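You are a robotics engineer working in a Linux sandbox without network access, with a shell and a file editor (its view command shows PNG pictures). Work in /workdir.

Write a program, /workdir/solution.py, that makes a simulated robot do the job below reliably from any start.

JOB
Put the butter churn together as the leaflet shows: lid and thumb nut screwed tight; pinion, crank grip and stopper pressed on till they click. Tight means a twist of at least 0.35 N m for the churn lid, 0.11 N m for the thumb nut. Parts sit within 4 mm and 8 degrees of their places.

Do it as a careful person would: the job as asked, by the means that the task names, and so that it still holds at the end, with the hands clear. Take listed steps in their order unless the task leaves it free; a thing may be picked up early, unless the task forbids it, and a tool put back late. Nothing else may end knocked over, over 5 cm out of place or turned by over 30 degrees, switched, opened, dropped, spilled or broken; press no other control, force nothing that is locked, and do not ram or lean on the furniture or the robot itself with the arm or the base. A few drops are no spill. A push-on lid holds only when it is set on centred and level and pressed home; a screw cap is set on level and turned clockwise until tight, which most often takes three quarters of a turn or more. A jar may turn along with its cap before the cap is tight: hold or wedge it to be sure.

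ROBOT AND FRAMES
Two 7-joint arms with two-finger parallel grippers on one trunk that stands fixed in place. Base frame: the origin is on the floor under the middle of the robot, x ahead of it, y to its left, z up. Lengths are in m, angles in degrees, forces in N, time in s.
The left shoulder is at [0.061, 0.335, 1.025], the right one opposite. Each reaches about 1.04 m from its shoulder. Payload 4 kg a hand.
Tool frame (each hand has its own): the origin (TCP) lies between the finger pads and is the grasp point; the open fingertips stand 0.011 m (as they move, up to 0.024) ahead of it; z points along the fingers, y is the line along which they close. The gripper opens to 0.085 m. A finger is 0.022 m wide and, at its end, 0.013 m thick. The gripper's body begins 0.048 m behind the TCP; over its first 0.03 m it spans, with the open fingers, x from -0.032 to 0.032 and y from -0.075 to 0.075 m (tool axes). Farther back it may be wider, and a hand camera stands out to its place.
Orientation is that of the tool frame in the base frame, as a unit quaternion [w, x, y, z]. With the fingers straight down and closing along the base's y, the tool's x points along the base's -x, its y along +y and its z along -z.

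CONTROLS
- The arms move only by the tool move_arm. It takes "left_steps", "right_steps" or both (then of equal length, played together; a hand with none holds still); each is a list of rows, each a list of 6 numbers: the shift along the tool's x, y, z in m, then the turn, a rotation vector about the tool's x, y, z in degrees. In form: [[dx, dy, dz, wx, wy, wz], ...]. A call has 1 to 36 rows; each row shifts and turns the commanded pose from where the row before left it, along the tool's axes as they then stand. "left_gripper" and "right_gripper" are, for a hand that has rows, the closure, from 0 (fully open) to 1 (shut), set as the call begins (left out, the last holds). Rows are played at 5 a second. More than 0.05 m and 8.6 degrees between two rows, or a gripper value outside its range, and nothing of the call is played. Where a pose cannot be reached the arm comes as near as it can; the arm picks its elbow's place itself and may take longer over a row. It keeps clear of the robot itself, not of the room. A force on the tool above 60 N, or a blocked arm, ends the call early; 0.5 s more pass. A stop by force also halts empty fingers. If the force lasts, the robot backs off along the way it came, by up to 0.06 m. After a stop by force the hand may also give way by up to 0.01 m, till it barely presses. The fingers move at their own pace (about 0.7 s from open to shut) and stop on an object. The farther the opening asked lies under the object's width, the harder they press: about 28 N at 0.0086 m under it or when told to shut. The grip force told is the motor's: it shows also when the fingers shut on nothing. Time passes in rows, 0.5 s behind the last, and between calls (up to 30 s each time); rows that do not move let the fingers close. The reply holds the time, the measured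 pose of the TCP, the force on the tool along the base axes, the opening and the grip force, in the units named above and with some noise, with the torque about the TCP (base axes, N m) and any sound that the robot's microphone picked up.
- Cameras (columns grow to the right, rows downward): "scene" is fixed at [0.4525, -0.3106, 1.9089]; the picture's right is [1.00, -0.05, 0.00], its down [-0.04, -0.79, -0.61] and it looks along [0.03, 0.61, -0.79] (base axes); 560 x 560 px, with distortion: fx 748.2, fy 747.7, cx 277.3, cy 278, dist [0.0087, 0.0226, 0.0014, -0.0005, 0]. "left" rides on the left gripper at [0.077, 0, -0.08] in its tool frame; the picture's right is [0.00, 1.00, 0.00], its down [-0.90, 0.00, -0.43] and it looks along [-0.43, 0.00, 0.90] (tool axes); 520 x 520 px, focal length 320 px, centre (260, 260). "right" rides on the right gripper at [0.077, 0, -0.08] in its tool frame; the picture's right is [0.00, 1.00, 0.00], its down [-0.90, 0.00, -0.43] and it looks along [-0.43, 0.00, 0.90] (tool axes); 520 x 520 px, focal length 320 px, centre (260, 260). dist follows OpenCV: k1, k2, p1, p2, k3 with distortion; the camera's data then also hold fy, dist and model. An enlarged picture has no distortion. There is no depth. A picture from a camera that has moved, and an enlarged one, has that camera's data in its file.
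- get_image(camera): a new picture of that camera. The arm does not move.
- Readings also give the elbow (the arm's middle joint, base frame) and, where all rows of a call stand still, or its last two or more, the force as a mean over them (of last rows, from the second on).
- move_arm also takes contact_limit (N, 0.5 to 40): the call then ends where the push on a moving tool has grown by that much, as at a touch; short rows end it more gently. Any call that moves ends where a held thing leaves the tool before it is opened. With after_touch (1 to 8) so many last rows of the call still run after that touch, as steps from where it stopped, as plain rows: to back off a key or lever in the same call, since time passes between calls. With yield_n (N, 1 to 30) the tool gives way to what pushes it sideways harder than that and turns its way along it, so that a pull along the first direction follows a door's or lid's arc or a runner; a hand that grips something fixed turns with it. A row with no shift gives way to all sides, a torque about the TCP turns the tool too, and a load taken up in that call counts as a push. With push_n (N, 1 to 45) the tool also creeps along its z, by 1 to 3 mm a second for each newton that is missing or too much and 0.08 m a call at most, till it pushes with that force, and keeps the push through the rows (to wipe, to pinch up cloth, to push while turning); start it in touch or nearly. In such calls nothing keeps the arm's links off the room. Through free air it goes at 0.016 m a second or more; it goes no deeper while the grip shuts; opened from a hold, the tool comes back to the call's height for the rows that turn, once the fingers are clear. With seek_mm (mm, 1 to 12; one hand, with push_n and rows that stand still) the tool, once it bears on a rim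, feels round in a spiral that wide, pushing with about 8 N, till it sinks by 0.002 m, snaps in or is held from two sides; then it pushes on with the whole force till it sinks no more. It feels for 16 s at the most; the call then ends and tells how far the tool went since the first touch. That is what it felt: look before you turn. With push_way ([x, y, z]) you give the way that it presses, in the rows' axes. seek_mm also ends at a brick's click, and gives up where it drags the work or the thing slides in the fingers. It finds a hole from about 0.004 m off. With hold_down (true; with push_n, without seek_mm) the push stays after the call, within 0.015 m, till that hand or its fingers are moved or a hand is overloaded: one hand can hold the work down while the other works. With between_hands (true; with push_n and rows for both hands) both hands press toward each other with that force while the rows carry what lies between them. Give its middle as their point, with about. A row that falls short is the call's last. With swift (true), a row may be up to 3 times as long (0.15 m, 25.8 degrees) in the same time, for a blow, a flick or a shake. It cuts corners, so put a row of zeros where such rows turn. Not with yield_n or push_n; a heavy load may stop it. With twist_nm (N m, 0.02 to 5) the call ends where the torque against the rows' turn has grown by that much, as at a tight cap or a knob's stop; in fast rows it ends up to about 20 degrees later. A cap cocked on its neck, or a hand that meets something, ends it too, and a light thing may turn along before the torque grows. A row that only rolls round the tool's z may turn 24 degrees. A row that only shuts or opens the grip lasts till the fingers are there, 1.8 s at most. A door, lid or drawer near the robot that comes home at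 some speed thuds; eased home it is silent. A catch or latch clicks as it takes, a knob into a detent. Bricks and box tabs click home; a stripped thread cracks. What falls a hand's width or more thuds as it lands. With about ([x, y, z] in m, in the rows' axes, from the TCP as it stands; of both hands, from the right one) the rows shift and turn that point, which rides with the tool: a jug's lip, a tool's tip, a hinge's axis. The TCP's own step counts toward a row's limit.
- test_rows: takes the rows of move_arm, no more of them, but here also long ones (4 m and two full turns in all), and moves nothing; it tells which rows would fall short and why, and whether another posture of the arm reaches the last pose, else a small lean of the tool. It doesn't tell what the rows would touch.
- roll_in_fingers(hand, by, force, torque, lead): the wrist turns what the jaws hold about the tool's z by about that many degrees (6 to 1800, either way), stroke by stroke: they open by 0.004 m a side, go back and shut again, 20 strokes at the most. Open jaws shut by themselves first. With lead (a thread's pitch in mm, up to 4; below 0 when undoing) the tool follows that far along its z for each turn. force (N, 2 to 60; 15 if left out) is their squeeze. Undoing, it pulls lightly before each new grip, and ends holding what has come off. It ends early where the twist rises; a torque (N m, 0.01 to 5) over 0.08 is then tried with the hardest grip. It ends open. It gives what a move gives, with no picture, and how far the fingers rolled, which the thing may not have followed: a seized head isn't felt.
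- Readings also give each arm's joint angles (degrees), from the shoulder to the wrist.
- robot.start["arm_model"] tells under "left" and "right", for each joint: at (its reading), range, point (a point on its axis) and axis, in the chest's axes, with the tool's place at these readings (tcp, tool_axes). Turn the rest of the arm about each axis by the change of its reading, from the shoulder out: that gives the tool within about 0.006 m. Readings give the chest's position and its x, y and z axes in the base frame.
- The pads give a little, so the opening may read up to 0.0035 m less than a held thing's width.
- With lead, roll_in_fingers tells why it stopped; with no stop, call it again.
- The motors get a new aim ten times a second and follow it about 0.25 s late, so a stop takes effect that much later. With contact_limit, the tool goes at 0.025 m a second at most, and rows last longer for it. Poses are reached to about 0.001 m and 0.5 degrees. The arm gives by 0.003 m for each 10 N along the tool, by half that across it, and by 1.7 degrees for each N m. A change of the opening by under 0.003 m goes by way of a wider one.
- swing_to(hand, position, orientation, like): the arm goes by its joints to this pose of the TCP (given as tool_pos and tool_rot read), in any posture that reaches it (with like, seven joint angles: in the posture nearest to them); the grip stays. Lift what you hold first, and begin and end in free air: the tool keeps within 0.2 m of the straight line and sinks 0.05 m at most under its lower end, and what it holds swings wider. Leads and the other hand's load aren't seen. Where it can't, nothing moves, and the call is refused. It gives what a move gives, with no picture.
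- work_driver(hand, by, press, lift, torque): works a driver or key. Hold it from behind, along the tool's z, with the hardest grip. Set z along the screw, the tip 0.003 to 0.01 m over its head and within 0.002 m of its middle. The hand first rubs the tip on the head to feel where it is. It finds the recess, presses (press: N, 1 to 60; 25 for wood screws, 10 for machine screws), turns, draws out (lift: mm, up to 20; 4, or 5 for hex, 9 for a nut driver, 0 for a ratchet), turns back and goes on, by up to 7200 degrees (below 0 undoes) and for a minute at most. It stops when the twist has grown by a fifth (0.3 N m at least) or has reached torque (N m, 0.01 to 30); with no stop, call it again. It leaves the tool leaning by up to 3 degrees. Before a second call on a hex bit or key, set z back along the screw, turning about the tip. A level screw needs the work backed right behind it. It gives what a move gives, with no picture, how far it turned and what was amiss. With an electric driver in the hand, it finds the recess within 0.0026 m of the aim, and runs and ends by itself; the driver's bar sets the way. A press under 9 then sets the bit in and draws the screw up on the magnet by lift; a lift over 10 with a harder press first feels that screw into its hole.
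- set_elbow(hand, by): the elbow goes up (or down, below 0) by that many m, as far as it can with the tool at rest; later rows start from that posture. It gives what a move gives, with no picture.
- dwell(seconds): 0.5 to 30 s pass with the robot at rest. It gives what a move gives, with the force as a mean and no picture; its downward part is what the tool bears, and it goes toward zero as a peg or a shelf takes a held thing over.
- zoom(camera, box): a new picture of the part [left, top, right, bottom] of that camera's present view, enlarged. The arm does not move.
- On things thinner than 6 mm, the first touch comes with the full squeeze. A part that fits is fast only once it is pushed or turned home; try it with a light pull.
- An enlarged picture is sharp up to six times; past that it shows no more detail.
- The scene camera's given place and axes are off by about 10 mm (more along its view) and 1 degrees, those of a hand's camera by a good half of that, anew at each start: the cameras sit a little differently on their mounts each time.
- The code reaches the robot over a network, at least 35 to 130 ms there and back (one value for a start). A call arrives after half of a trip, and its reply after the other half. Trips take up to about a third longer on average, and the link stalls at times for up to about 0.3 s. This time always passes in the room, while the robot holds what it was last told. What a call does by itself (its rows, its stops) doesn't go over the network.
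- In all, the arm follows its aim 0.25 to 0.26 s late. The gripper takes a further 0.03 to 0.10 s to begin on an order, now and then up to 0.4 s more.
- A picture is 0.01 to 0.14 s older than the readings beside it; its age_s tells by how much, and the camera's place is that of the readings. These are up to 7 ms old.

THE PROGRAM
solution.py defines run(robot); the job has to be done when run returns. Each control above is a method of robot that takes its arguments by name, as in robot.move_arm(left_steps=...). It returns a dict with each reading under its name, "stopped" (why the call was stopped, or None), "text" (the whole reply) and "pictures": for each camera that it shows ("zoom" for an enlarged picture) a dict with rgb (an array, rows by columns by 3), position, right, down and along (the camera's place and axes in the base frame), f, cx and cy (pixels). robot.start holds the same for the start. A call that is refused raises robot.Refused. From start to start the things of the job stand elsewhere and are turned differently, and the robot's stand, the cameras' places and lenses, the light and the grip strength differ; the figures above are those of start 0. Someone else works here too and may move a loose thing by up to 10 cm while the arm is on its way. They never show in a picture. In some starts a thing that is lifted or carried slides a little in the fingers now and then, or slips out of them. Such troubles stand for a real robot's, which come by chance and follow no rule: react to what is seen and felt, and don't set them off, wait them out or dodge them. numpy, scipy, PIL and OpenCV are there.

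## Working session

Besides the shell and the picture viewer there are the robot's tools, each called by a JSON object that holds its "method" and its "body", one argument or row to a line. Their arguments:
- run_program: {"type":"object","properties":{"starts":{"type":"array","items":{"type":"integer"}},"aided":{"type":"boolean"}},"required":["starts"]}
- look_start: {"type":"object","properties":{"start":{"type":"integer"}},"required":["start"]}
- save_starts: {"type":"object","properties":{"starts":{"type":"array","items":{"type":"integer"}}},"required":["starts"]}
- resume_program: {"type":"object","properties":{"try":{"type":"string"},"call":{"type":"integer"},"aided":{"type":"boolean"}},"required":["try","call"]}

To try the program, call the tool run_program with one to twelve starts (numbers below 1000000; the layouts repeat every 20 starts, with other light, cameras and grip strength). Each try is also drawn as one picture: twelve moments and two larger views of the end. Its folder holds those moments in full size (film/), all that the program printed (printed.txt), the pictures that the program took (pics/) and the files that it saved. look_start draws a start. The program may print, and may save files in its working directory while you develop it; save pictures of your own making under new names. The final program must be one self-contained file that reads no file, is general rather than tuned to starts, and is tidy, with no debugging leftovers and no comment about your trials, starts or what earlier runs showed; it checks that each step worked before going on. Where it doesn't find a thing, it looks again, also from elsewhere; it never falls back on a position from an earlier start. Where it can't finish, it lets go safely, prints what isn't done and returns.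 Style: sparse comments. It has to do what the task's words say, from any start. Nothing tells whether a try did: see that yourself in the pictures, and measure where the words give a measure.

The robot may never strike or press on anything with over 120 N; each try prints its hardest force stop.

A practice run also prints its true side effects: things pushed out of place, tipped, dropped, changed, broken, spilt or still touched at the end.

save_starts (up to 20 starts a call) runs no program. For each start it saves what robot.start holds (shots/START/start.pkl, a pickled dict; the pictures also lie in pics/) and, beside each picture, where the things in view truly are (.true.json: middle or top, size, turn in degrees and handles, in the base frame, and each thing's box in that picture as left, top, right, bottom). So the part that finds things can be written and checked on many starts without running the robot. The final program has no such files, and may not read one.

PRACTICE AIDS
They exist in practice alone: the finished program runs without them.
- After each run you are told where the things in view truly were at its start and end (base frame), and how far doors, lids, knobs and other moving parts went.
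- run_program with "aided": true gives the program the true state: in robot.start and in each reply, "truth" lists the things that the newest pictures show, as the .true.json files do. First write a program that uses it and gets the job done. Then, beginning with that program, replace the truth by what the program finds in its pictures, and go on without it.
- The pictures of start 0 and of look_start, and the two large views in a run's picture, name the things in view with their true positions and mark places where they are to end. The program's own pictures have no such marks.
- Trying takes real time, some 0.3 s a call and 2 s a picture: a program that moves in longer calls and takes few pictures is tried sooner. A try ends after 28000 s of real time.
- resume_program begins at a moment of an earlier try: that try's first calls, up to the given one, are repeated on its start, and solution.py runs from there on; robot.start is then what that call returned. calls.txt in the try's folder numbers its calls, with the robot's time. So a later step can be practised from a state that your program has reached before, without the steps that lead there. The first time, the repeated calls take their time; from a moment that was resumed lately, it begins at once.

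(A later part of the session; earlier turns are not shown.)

```bash
cd /workdir; cat dev/f_job.py
```

```text
# --------------------------------------------------------------- the bench

GOOD = 0.45


def size_of(name):
    return 2 * SHAPES[name].reach + 0.03


def best(fits):
    return max(fits, key=lambda fit: fit.score)


def turns_of(shape, swing):
    """The turns at which a shape is worth trying when its yaw may be off by `swing` degrees."""
    if shape.period == 0:
        return [0]
    step = min(shape.period / 5, 4)
    count = int(min(swing, shape.period / 2) / step)
    return np.arange(-count, count + 1) * step


def locate(view, shape, guess, reach, swing, freedom=(3, 3, 0.05, 0, 0, 6)):
    coarse = best(slide(view, shape, guess @ Pose(R=spin(a)), reach) for a in turns_of(shape, swing))
    return refine([view], shape, coarse.pose, freedom if shape.period else freedom[:5] + (0,))


def solve_mount(sights, mount):
    """The camera's mounting error and the table's height, from fits of still things in many pictures."""
    names = sorted({name for name, _ in sights})
    places = [np.median([fit.pose.p for n, fit in sights if n == name], axis=0) for name in names]

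    def misfit(x):
        out = []
        for name, fit in sights:
            view, P, U, N, weight = fit.matches[0]
            view.pose = view.told @ mount @ small_move(x[:6])
            k = 7 + 2 * names.index(name)
            pose = Pose((*x[k:k + 2], x[6]), fit.pose.R)
            out.append(((view.project(pose(P)) - U) * N).sum(axis=1) * weight / view.scale(pose.p))
        return np.concatenate(out) / (0.2 * MM)

    x = np.concatenate([np.zeros(6), [np.median([p[2] for p in places])], *(p[:2] for p in places)])
    for loss in ("soft_l1", "cauchy"):
        x = least_squares(misfit, x, loss=loss, x_scale=1e-3, max_nfev=40).x
    misfit(x)
    return mount @ small_move(x[:6]), x[6], {name: x[7 + 2 * k:9 + 2 * k] for k, name in enumerate(names)}


class Bench:
    """Knows where things are, and moves the hand and what it holds among them."""

    def __init__(self, robot):
        self.robot = robot
        self.hand = Hand(robot, "left")
        self.table = 0.74
        self.at = {}
        self.churn = ["jar"]
        self.spots = []
        self.held, self.in_hand, self.grip_score = None, None, 0.0

    # ---- moving about

    def obstacles(self, *but):
        return np.vstack([np.zeros((1, 3))] + [pose(SHAPES[name].skin) for name, pose in self.at.items()
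                                               if name not in but and name != self.held])

    def boxes(self, opening):
        return hand_boxes(opening, self.in_hand(SHAPES[self.held].skin) if self.held else None)

    def route(self, goal, opening):
        """Back off along the tool, cross at the lowest height that clears everything, and come down."""
        here, points = self.hand.aim, self.obstacles()
        boxes = self.boxes(max(opening or 0, self.hand.opening))
        floor = self.table + (0.055 if "lid" in self.churn else 0.1)
        for z in np.arange(min(here.p[2], goal.p[2]), self.table + 0.45, 0.015):
            start, end = backed(here, z - here.p[2]), backed(goal, z - goal.p[2])
            count = 2 + int(np.linalg.norm(end.p - start.p) / 0.03 + abs(wrist_turn(end) - wrist_turn(start)) / 15)
            path = [within_reach(blend(start, end, s)) for s in np.linspace(0, 1, count)]
            if all(lowest(tool, boxes) > floor and clearance(tool, boxes, points[points[:, 2] > floor - 0.02]) > 0.02
                   for tool in path):
                break
        return [tool for tool in path + [goal] if tool is not here]

    def travel(self, goal, opening=None):
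        self.hand.go(*self.route(goal, opening), opening=opening)

    def merit(self, tool, opening, points):
        """How good a place this is for the hand: room about it, the camera on the robot's side, little lean."""
        turned, boxes = wrist_turn(tool), hand_boxes(opening)
        if not -300 < turned < -12 or max(stretch(tool), stretch(backed(tool, 0.06))) > REACH:
            return -np.inf
        room = min(clearance(tool, boxes, points[points[:, 2] > lowest(tool, boxes)]), 0.012) / MM
        return room + 4 * min(room - 3, 0) - max(0, -70 - turned) / 25 - abs(turned + 40) / 200 - (180 - tool.tilt) / 2

    # ---- looking

    def picture_of(self, name, pose=None):
        pose = pose or self.at[name]
        view = self.hand.look(pose(SHAPES[name].middle), size_of(name))
        self.screen(view, name, pose)
        return view

    def screen(self, view, name, pose):
        """Tell the view what may hide `name`."""
        view.screens = view.screens[:1] + [(SHAPES[other], at) for other, at in self.at.items()
                                           if other not in (name, self.held) and np.linalg.norm(at.p - pose.p) < 0.2]
        if self.held and self.held != name:
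            view.screens.append((SHAPES[self.held], view.tool @ self.in_hand))

    def put(self, name, pose):
        """Note where a thing is; the churn moves as one."""
        if name in ("jar", "lid") and name in self.churn:
            move = pose @ self.at[name].inv()
            self.at.update({other: move @ self.at[other] for other in self.churn})
        self.at[name] = pose

    def sight(self, name, swing=12):
        fit = locate(self.picture_of(name), SHAPES[name], self.at[name], 0.008, swing)
        if fit.score > GOOD:
            self.put(name, fit.pose)
        return fit.score > GOOD

    def calibrate(self):
        sights = []
        for p, yaw, lean in (((0.42, 0.50, 1.00), -20, 15), ((0.42, 0.50, 0.98), -90, -22),
                             ((0.42, 0.47, 1.00), -170, 0), ((0.52, 0.40, 0.98), -100, 0),
                             ((0.38, 0.58, 1.06), -10, 0)):
            self.travel(Pose(p, pointing(yaw, lean)))
            shown = [name for name in ("bush", "gear", "pinion", "nut", "stopper", "crank")
                     if name in self.at and self.hand.shows(self.at[name].p)]
            for name in shown[:3]:
                fit = locate(self.picture_of(name), SHAPES[name], self.at[name], 0.015, 8, (3, 3, 3, 0, 0, 6))
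                if fit.score > GOOD:
                    sights.append((name, fit))
        for _ in range(2):
            self.hand.mount, self.table, places = solve_mount(sights, self.hand.mount)
            sights = [(name, refine([fit.matches[0][0]], SHAPES[name], Pose((*places[name], self.table), fit.pose.R),
                                    (2, 2, 0.01, 0, 0, 0), widths=(0.8, 0.4, 0.3))) for name, fit in sights]
        for name, pose in self.at.items():
            self.at[name] = pose.at_height(self.table + (BLOCK_FOOT if name == "dasher" else 0))
        self.at.update({name: fit.pose for name, fit in sights})

    def check_grip(self):
        """Measure how the held part sits in the fingers; it may have slid or swung between them."""
        name, shape = self.held, SHAPES[self.held]
        if self.hand.opening < PARTS[name].width - 0.006:
            raise Lost("the fingers are empty")
        view = self.picture_of(name, self.hand.pose @ self.in_hand)
        axes, guess, spins = view.tool.R, view.tool @ self.in_hand, 4 if shape.period else 0
        fit = refine([view], shape, guess, (1.5, 1, 1, 0.7, 2, spins), axes)
        if fit.score < self.grip_score - 0.08:
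            starts = [slide(view, shape, guess.turned(turn(axes[:, 1], a), view.tool.p).shifted(axes[:, 2] * d),
                            0.015, axes) for a in range(-30, 31, 6) for d in (0, 0.004, 0.008, 0.012)]
            starts.sort(key=lambda start: -start.score)
            fit = best([fit] + [refine([view], shape, start.pose, (4, 1, 4, 1, 5, spins), axes, (1.5, 1, 0.8, 0.4, 0.3))
                                for start in starts[:4]])
        self.in_hand, self.grip_score = view.tool.inv() @ fit.pose, fit.score
        return fit

    # ---- picking up and putting down

    @property
    def load(self):
        return self.hand.pose @ self.in_hand

    def tool_for(self, place):
        return place @ self.in_hand.inv()

    def grasps(self, name, pose):
        part = PARTS[name]
        yaws = pose.yaw + np.array([0, 180]) if part.shape.period == 360 else np.arange(0, 360, 10)
        for yaw in yaws:
            for lean in (0, 8, 16, 24, 32, -8, -16, -24, -32):
                R = pointing(yaw, lean)
                tips = pose(part.hold) + UP * 0.009 * abs(np.sin(np.radians(lean)))
                yield Pose(tips - R[:, 2] * tip_reach(part.width), R)

    def close_on(self, name):
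        self.hand.set_fingers(0)
        if abs(self.hand.opening - PARTS[name].width) > 0.004:
            self.hand.set_fingers(PARTS[name].width + 0.02)
            raise Trouble("the fingers missed it")
        self.held, self.in_hand = name, self.hand.pose.inv() @ self.at[name]

    def pick(self, name):
        hand, opening = self.hand, PARTS[name].width + 0.022
        planned, points = self.at[name], self.obstacles(name)
        grasp = max(self.grasps(name, planned), key=lambda tool: self.merit(tool, opening, points))
        if self.merit(grasp, opening, points) < -40:
            raise GiveUp(f"there is no room to grasp the {name}")
        self.travel(backed(grasp, 0.06), opening)
        if not self.sight(name):
            del self.at[name]
            raise Trouble("it is not where it was")
        grasp = min(self.grasps(name, self.at[name]), key=lambda tool: np.linalg.norm(tool.R - grasp.R))
        hand.go(backed(grasp, 0.04))
        if hand.go(grasp, speed=0.005, contact_limit=6):
            raise Trouble("the fingers met something")
        self.close_on(name)
        self.spots.append(self.at[name].p[:2].tolist())
        hand.go(hand.aim.raised(0.03), speed=0.015)
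        self.grip_score = GOOD + 0.15
        self.check_grip()

    def release(self, spare=0.012):
        name = self.held
        self.at[name] = self.load
        self.held = None
        self.hand.set_fingers(PARTS[name].width + spare)

    def best_place(self, places):
        """Of these places for the held part, the one where the hand is best off."""
        opening, points = PARTS[self.held].width + 0.012, self.obstacles()
        return max(places, key=lambda place: self.merit(self.tool_for(place), opening, points))

    def lower(self, *places, force=6):
        """Carry the held part through `places` until it is stopped."""
        return self.hand.go(*(self.tool_for(place) for place in places), speed=0.005, contact_limit=force)

    def put_down(self):
        """Stand the held part on a spot that another has left, where it can be grasped from straight above."""
        name, points = self.held, self.obstacles()
        low = points[points[:, 2] > self.table - 0.01, :2]
        spots = [np.array(spot) for spot in self.spots]
        spots += [unit(SHOULDER[:2] - spot) * 0.05 + spot for spot in spots[-1:]]
        spots.sort(key=lambda spot: -min(np.linalg.norm(low - spot, axis=1).min(), 0.11)
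                   + 2 * max(np.linalg.norm(spot - SHOULDER[:2]) - 0.62, 0)
                   + 0.05 * np.linalg.norm(spot - self.load.p[:2]))
        place = self.best_place([Pose((*spots[0], self.table), spin(a)) for a in range(0, 360, 10)])
        self.travel(backed(self.tool_for(place), 0.05))
        self.check_grip()
        self.hand.go(self.tool_for(place.raised(0.012)), speed=0.015)
        self.lower(place.raised(-0.004), force=3)
        self.release(0.02)
        self.at[name] = Pose((*self.at[name].p[:2], self.table), spin(self.at[name].yaw))

    def fetch(self, name):
        """End with the part upright in fingers that point straight down."""
        for _ in range(4):
            if self.held:
                if angle_between(self.in_hand.axis, -UP) < 7:
                    return
                self.put_down()
            if name not in self.at:
                self.search(name)
            self.pick(name)
        raise Trouble("it cannot be grasped squarely")


# ----------------------------------------------------------------- the job

class Job(Bench):

    def hover(self, place, sighted):
        """Bring the held part near `place`, with the camera over it, and sight the churn."""
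        top = max(self.at[name](SHAPES[name].skin)[:, 2].max() for name in self.churn)
        tool = self.tool_for(place.at_height(top + 0.025))
        self.travel(tool.shifted(-(0.08 if self.held == "lid" else 0.045) * tool.R[:, 0]))
        if not self.sight(sighted):
            self.search(sighted)
            raise Trouble("the churn is not where it was")

    def shaft_tip(self):
        view = self.picture_of("dasher")
        foot = self.at["jar"].p + UP * DASHER_FOOT
        guess = Pose(foot, spin(self.at["dasher"].yaw))
        tip = guess((0, 0, SHAPES["dasher"].height))
        leaning = [guess.turned(turn(axis, a), foot) for a in (0.7, 1.4) for axis in
                   (spin(b)[:, 0] for b in range(0, 360, 45))]
        fit = best(refine([view], SHAPES["dasher"], pose, (0.3, 0.3, 0.3, 0.7, 0.7, 8), hinge=(0, 0, 0.012))
                   for pose in [guess] + leaning)
        self.at["dasher"] = fit.pose
        return fit.pose(guess.inv()(tip))

    def slide_on(self, seat, over):
        """Lower the held part from `over` onto its seat; whether it got there."""
        hand = self.hand
        self.travel(self.tool_for(over.raised(0.025)))
        hand.go(self.tool_for(over.raised(0.006)), speed=0.01)
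        for attempt in range(6):
            entering = self.load.p[2] > over.p[2] - 0.005 > seat.p[2]
            self.lower(*[over.raised(-0.007)] * int(entering), seat.raised(-0.002))
            before = self.load.p[2]
            hand.press(7)
            if self.load.p[2] < seat.p[2] + 0.002:
                return True
            if self.load.p[2] > before - 0.001:
                break
        return False

    def fit_dasher(self):
        jar = self.at["jar"]
        place = self.best_place([Pose(jar.p + UP * DASHER_FOOT, spin(a)) for a in range(0, 360, 10)])
        self.hover(place, "jar")
        self.check_grip()
        seat = Pose(self.at["jar"].p + UP * DASHER_FOOT, place.R)
        self.travel(self.tool_for(seat.raised(0.14)))
        self.hand.go(self.tool_for(seat.raised(0.05)), speed=0.015)
        if not self.slide_on(seat, seat.raised(0.024)):
            raise Trouble("it does not enter the bearing")
        self.release(0.022)
        self.churn.append("dasher")

    def fit_lid(self):
        self.hover(self.at["jar"], "jar")
        tip = self.shaft_tip()
        self.check_grip()
        seat = self.at["jar"].raised(LID_LOOSE)
        over = Pose(tip - UP * 0.014, seat.R)
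        self.travel(self.tool_for(over.raised(0.04)))
        self.lower(over.raised(-0.01))
        if not self.slide_on(seat, seat.raised(0.012)):
            raise Trouble("it does not sit on the jar")
        self.screw_lid(seat.p)

    def regrip_lid(self):
        hand = self.hand
        grasp = hand.pose.turned(spin(180), self.load.p)
        self.release(0.016)
        hand.go(hand.pose.raised(0.085))
        hand.go(*(blend(hand.aim, grasp.raised(0.085), s) for s in (1 / 3, 2 / 3, 1)))
        hand.lift_elbow()
        hand.go(grasp.raised(0.03), speed=0.015)
        hand.go(grasp, speed=0.005, contact_limit=6)
        self.close_on("lid")

    def screw_lid(self, axis):
        """Pressing down keeps the jar from turning along."""
        hand, top, snug, strained = self.hand, self.load.p[2], False, 0
        for _ in range(40):
            room = wrist_turn(hand.aim) + 275
            if room < 5:
                self.regrip_lid()
            elif not snug:
                snug = hand.press(14, hand.clockwise(room, axis, 8), twist_nm=0.17)
            else:
                hand.press(25 if strained < 8 else 35, hand.clockwise(4.5, axis, 1.5) + [STILL] * 3)
                strained += 1
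                if hand.read("wrist_torque")[2] > 0.5:
                    break
        else:
            raise GiveUp("the lid does not get tight")
        if top - self.load.p[2] < 0.004:
            raise GiveUp("the lid binds on its thread")
        self.release(0.016)
        self.at["lid"] = Pose(self.at["jar"].p + UP * LID_TIGHT, spin(self.at["lid"].yaw))
        self.travel(Pose(self.at["lid"].p + UP * 0.15, pointing(self.at["jar"].yaw)))
        hand.lift_elbow()
        self.sight("lid", 30)
        self.churn.append("lid")

    def seat(self, name):
        host, place, _ = SEATS[name]
        return self.at[host] @ Pose(np.multiply(place, MM))

    def yaws_for(self, name):
        """The crank points away from the handle and the gear's teeth fall between the pinion's."""
        if name == "crank":
            return [0]
        if name == "gear":
            phase = wrap(self.at["lid"].yaw - self.at["pinion"].yaw, 36) / 36
            return (np.arange(26) + phase - 0.5) * 360 / 26
        return range(0, 360, 10)

    def fit_on_lid(self, name):
        hand = self.hand
        place = self.best_place([self.seat(name) @ Pose(R=spin(a)) for a in self.yaws_for(name)])
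        yaw = place.yaw - self.seat(name).yaw
        self.hover(place, "lid")
        if name == "grip":
            self.sight_in_place("crank")
        seat = self.seat(name) @ Pose(R=spin(yaw))
        over = seat.shifted(seat.axis * SEATS[name][2] * MM)
        if name == "bush":
            over.p[:2] = self.shaft_tip()[:2]
        self.check_grip()
        hand.heard = ""
        seated = self.slide_on(seat, over)
        if name in PRESSED and self.load.p[2] < over.p[2] - 0.003:
            for force in (10, 14, 20, 28):
                if "snap" not in hand.heard:
                    hand.press(force)
            seated = "snap" in hand.heard
        if not seated:
            raise Trouble("it does not go on")
        if name == "nut":
            self.screw_nut()
        else:
            self.release()
        self.at[name] = Pose(seat.p - UP * NUT_TRAVEL * (name == "nut"), self.at[name].R)
        self.churn.append(name)
        hand.go(hand.pose.raised(0.06), speed=0.02)
        self.sight_in_place(name)

    def sight_in_place(self, name):
        view, shape, pose = self.picture_of(name), SHAPES[name], self.at[name]
        droops = (0, 3, 6) if name == "crank" else (0,)
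        starts = [pose @ Pose(R=spin(a) @ turn((0, 1, 0), droop)) for a in turns_of(shape, 20) for droop in droops]
        coarse = best(slide(view, shape, start, 0.003) for start in starts)
        fit = refine([view], shape, coarse.pose, (1, 1, 1, 1.5, 1.5, 5 if shape.period else 0))
        self.at[name] = fit.pose
        return fit

    def screw_nut(self):
        hand = self.hand
        for _ in range(4):
            stopped = hand.note(self.robot.roll_in_fingers(hand=hand.side, by=1800, force=20, torque=0.17, lead=NUT_PITCH))
            hand.aim = hand.pose
            if stopped:
                break
        self.at["nut"] = self.load
        self.held = None
        hand.set_fingers(0.04)

    def fit(self, name):
        self.fetch(name)
        {"dasher": self.fit_dasher, "lid": self.fit_lid}.get(name, lambda: self.fit_on_lid(name))()
```

```bash
cd /workdir; cat dev/z_dev.py dev/e10.py dev/off.py dev/ov.py; ls runs/019_start2 runs/019_start2/pics | head -50
```

```text
# dev hooks
import pickle, json, time, traceback, functools
np.set_printoptions(precision=4, suppress=True, linewidth=200)
NAMES={'stopper':'stopper','drive gear':'gear','pinion gear':'pinion','shaft bush':'bush','churn jar':'jar','churn crank':'crank','thumb nut':'nut','crank grip':'grip','churn lid':'lid','churn dasher':'dasher','dasher block':'block'}
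LOG=open('log.txt','w'); DEPTH=[0]; SPY=[None]; SNAP=[]
def log(*a): print(' '*DEPTH[0]+' '.join(str(x) for x in a),file=LOG,flush=True)
def ps(p): return f'({p.p[0]*1e3:.1f},{p.p[1]*1e3:.1f},{p.p[2]*1e3:.1f} yaw {p.yaw:.1f} tilt {p.tilt:.1f})'
def fmt(v):
    if isinstance(v,Pose): return ps(v)
    if isinstance(v,Fit): return f'Fit{ps(v.pose)} s={v.score:.2f}'
    if isinstance(v,(float,np.floating)): return f'{v:.4f}'
    if isinstance(v,(tuple,list)): return '['+','.join(fmt(x) for x in v[:6])+']'
    if isinstance(v,(str,int,bool,np.bool_,type(None))) or isinstance(v,np.ndarray) and v.size<8: return str(v)
    return type(v).__name__
def truepose(t):
    n=NAMES[t['name']]; R=spin(t['yaw']); p=np.array([*t['centre'][:2],t['foot_top_z'][0]])
    if n=='crank': p-=R[:,0]*.030
    if n=='jar': p+=R[:,0]*.0265
    return Pose(p,R)
class Spy:
    def __init__(s,r,n=0):
        s.r=r; s.start=r.start; s.last=r.start; s.Refused=r.Refused; s.n=n; s.truth={}; s.upd(r.start); SPY[0]=s
    def upd(s,r):
        for t in r.get('truth') or []: s.truth[t['name']]=t
    def __getattr__(s,k):
        def f(**a):
            s.n+=1
            r=s.last=getattr(s.r,k)(**a); s.upd(r)
            args={x:(len(y) if 'steps' in x else round(y,3) if isinstance(y,float) else y) for x,y in a.items() if x!='push_way'}
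            if 'left_tool_pos' in r:
                w,x,y,z=r['left_tool_rot']; p=Pose(r['left_tool_pos'],Rotation.from_quat([x,y,z,w]).as_matrix()@FINGERS_DOWN)
                extra=[l for l in r['text'].split('\n') if not l.startswith(('t:','left_','right_','chest','left joints allow','right joints allow','stops so far','hardest'))]
                log(f"#{s.n} t{r['t']} {k}",str(args).replace("'",'').replace('left_',''),ps(p),'F',r['left_ft_force'],'Tz',r['left_wrist_torque'][2],'w',r['left_opening'],'q7',r['left_joint angles'][6],'el',np.round(r['left_elbow'],2).tolist(),*[e[:260] for e in extra])
            return r
        return f
def trace(cls,*names):
    for n in names:
        def mk(f,n):
            @functools.wraps(f)
            def g(self,*a,**k):
                log('>',n,*[fmt(x) for x in a if not isinstance(x,View)]); DEPTH[0]+=1
                try: r=f(self,*a,**k)
                except Exception as e: DEPTH[0]-=1; log('!',n,repr(e)); raise
                DEPTH[0]-=1
                if r is not None: log('<',n,fmt(r),('in_hand '+ps(Pose(R=FINGERS_DOWN)@self.in_hand) if n=='check_grip' else ''))
                return r
            return g
        if hasattr(cls,n): setattr(cls,n,mk(getattr(cls,n),n))
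_look=Hand.look
def look(self,*a,**k):
    v=_look(self,*a,**k); v.n=SPY[0].n; v.opening=self.opening; return v
Hand.look=look
_refine=refine
def refine(views,shape,pose,*a,**k):
    f=_refine(views,shape,pose,*a,**k)
    name=[n for n in SHAPES if SHAPES[n] is shape]
    for v in views:
        SNAP.append(dict(n=getattr(v,'n',0),name=name[0] if name else '?',guess=(pose.p,pose.R),pose=(f.pose.p,f.pose.R),cam=(v.pose.p,v.pose.R),score=f.score,opening=getattr(v,'opening',0),U=[m[0].project(f.pose(m[1])).astype('f2') for m in f.matches if m[0] is v]))
    return f
def state(job):
    enc=lambda p: None if p is None else [p.p.tolist(),p.R.tolist()]
    d=dict(n=SPY[0].n,mount=enc(job.hand.mount),at={k:enc(v) for k,v in job.at.items()},in_hand=enc(job.in_hand))
    d['plain']={k:(float(v) if isinstance(v,np.floating) else v) for k,v in vars(job).items() if isinstance(v,(str,float,int,list,type(None))) and k!='in_hand'}
    return d
def mark(job,tag):
    json.dump(state(job),open(f'state_{tag}.json','w'),default=lambda o:o.tolist() if hasattr(o,'tolist') else None); log('MARK',tag,'call',SPY[0].n)
def restore(job,d):
    dec=lambda p: None if p is None else Pose(*p)
    job.hand.mount=dec(d['mount']); job.at={k:dec(v) for k,v in d['at'].items()}; job.in_hand=dec(d['in_hand']); vars(job).update(d['plain'])
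_locate=locate
def locate(view,shape,*a,**k):
    f=_locate(view,shape,*a,**k); log('locate',[n for n in SHAPES if SHAPES[n] is shape],fmt(f)); return f
def finish(): pickle.dump(SNAP,open('snap.pkl','wb'))

def tr(*names):
    for t in SPY[0].truth.values():
        if NAMES.get(t['name']) in names: log('TRUTH',t['name'],t['centre'],t['yaw'],t['foot_top_z'],t['size'] if 'size' in t else '')
trace(Job,'pick','check_grip','sight','shaft_tip','release','slide_on','put_down','sight_in_place','screw_lid','screw_nut','fit','search')
def search(self,name):
    r=SPY[0].get_image(camera='scene'); tr(name)
    t=[t for t in SPY[0].truth.values() if NAMES.get(t['name'])==name][0]
    p=truepose(t)
    if abs(p.p[2]-0.74)>0.002 and name not in ('dasher','lid'): raise GiveUp('not upright')
    if name in self.churn: self.put(name,p.at_height(self.at[name].p[2]))
    else: self.at[name]=p
Job.search=search
def run(robot):
    robot=Spy(robot); job=Job(robot); hand=job.hand
    try:
        R=Hand(robot,'right'); R.go(Pose((0.28,-0.1,1.15),pointing(0))); job.hand.reply=R.reply
        robot.get_image(camera='scene')
        job.at={NAMES[k]:truepose(t) for k,t in robot.truth.items() if k in NAMES}
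        job.calibrate(); log('table',job.table,'mount',job.hand.mount.p); mark(job,'cal')
        for name in ORDER:
            for k in range(3):
                try:
                    job.fit(name); tr(name,'jar'); mark(job,name); break
                except Lost as e:
                    print(name,'lost at',ps(hand.pose),robot.last['t']); job.held=None; job.at.pop(name,None)
                    robot.move_arm(left_steps=[STILL]*5,left_gripper=0); hand.reply=robot.last; hand.look(box=(0,0,520,520))
                except Trouble as e:
                    print(name,e); hand.go(hand.pose.raised(0.05))
            else: return
        job.travel(Pose((0.35,0.45,1.1),pointing(0)))
    except GiveUp as e: print('give up',e)
    finally: finish()
import pickle,sys,time,os,glob,json
for f in ['a_geom','b_shapes','b2_parts','c_vision','c2_search','d_hand','f_job']:
    if os.path.exists(f'/workdir/dev/{f}.py'): exec(compile(open(f'/workdir/dev/{f}.py').read(),f,'exec'))
np.set_printoptions(precision=4, suppress=True, linewidth=160)
NAMES={'stopper':'stopper','drive gear':'gear','pinion gear':'pinion','shaft bush':'bush','churn jar':'jar','churn crank':'crank','thumb nut':'nut','crank grip':'grip','churn lid':'lid','churn dasher':'dasher','dasher block':'block'}
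def ps(p): return f'({p.p[0]*1e3:.1f},{p.p[1]*1e3:.1f},{p.p[2]*1e3:.1f} yaw {p.yaw:.1f} tilt {p.tilt:.1f})'
def draw(view,items,k=1,text=''):
    im=cv2.resize(view.rgb[:,:,::-1].astype('uint8'),None,fx=k,fy=k).copy()
    for shape,pose in items:
        P,U,N=view.outline(shape,pose,edge_gap(shape))
        for u in U: cv2.circle(im,tuple(((u+.5)*k-.5).round().astype(int)),1,(0,255,0),-1)
    cv2.putText(im,text,(5,22),0,0.7,(0,0,255),2)
    return im
def sheet(ims,path='/workdir/v/a.png',cols=4,size=None):
    ims=[cv2.resize(i,(size,size),interpolation=cv2.INTER_AREA) if size else i for i in ims]
    while len(ims)%cols: ims.append(ims[0]*0)
    cv2.imwrite(path,np.vstack([np.hstack(ims[i:i+cols]) for i in range(0,len(ims),cols)]))
def truepose(t):
    n=NAMES[t['name']]; R=spin(t['yaw']); p=np.array([*t['centre'][:2],t['foot_top_z'][0]])
    if n=='crank': p-=R[:,0]*.030
    if n=='jar': p+=R[:,0]*.0265
    return Pose(p,R)
class Run:
    def __init__(s,tag):
        s.dir=glob.glob('/workdir/runs/'+tag+'*')[0]; s.S=pickle.load(open(s.dir+'/snap.pkl','rb'))
        files=sorted(glob.glob(s.dir+'/pics/*_zoom.png'),key=lambda f:int(f.split('/')[-1].split('_')[0]))
        ns=[int(l.split()[0]) for l in open(s.dir+'/calls.txt') if l.split()[-1]=='zoom']
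        s.F=dict(zip(ns[::-1],files[::-1]))
        c=glob.glob(s.dir+'/state_cal.json'); s.mount=Pose(*json.load(open(c[0]))['mount']) if c else Pose()
    def fits(s,name):
        last={}
        for x in s.S:
            if x['name']==name and (x['n'] not in last or x['score']>last[x['n']]['score']-0.05): last[x['n']]=x
        return last
    def view(s,n,opening=None):
        d=json.load(open(s.F[n][:-3]+'json')); d['rgb']=cv2.imread(s.F[n])[:,:,::-1]
        v=View(d,s.mount); v.tool=v.told@CAMERA.inv(); v.n=n
        o=[x['opening'] for x in s.S if x['n']==n]
        v.screens=[(finger_shape(opening or (o[0] if o else 0.085)),v.tool)]
        return v
def survey(tag):
    d=glob.glob('/workdir/runs/'+tag+'*')[0]
    return pickle.load(open(d+'/saved.pkl','rb')), pickle.load(open(d+'/mount.pkl','rb'))
#!/usr/bin/env python3
# ov.py run [first last | n,n,n] -> v/a.png overlays of last fits per picture
import sys,pickle,cv2,glob,numpy as np
run=glob.glob('/workdir/runs/'+sys.argv[1]+'*')[0]; S=pickle.load(open(run+'/snap.pkl','rb'))
files=sorted(glob.glob(run+'/pics/*_zoom.png'),key=lambda f:int(f.split('/')[-1].split('_')[0]))
ns=[int(l.split()[0]) for l in open(run+'/calls.txt') if l.split()[-1]=='zoom']
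F=dict(zip(ns[::-1],files[::-1])); ns=sorted(F)
if len(sys.argv)>3: ns=[n for n in ns if int(sys.argv[2])<=n<=int(sys.argv[3])]
elif len(sys.argv)>2: ns=[int(x) for x in sys.argv[2].split(',')]
ims=[]
for n in ns:
    im=cv2.imread(F[n]); last={}
    for s in S:
        if s['n']==n and (s['name'] not in last or s['score']>last[s['name']]['score']-0.05): last[s['name']]=s
    for s in last.values():
        for U in s['U']:
            for u in U: cv2.circle(im,(int(round(float(u[0]))),int(round(float(u[1])))),1,(0,255,0),-1)
    cv2.putText(im,f'{n} '+' '.join(f"{k} {s['score']:.2f}" for k,s in last.items()),(5,22),0,0.7,(0,255,255),2)
    ims.append(im)
c=min(len(ims),3 if len(ims)<=6 else 4); sz=520 if len(ims)<=3 else 440 if len(ims)<=6 else 360
ims=[cv2.resize(i,(sz,sz),interpolation=cv2.INTER_AREA) for i in ims]
while len(ims)%c: ims.append(ims[0]*0)
cv2.imwrite('/workdir/v/a.png',np.vstack([np.hstack(ims[i:i+c]) for i in range(0,len(ims),c)]))
runs/019_start2:
calls.txt
film
film.png
log.txt
pics
printed.txt
snap.pkl
solution.py
state_bush.json
state_cal.json
state_crank.json
state_dasher.json
state_gear.json
state_lid.json
state_pinion.json

runs/019_start2/pics:
000_left.json
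000_left.png
000_right.json
000_right.png
000_scene.json
000_scene.png
002_scene.json
002_scene.png
004_zoom.json
004_zoom.png
005_zoom.json
005_zoom.png
006_zoom.json
006_zoom.png
009_zoom.json
009_zoom.png
010_zoom.json
010_zoom.png
011_zoom.json
011_zoom.png
014_zoom.json
014_zoom.png
015_zoom.json
015_zoom.png
016_zoom.json
016_zoom.png
019_zoom.json
019_zoom.png
020_zoom.json
020_zoom.png
021_zoom.json
021_zoom.png
```

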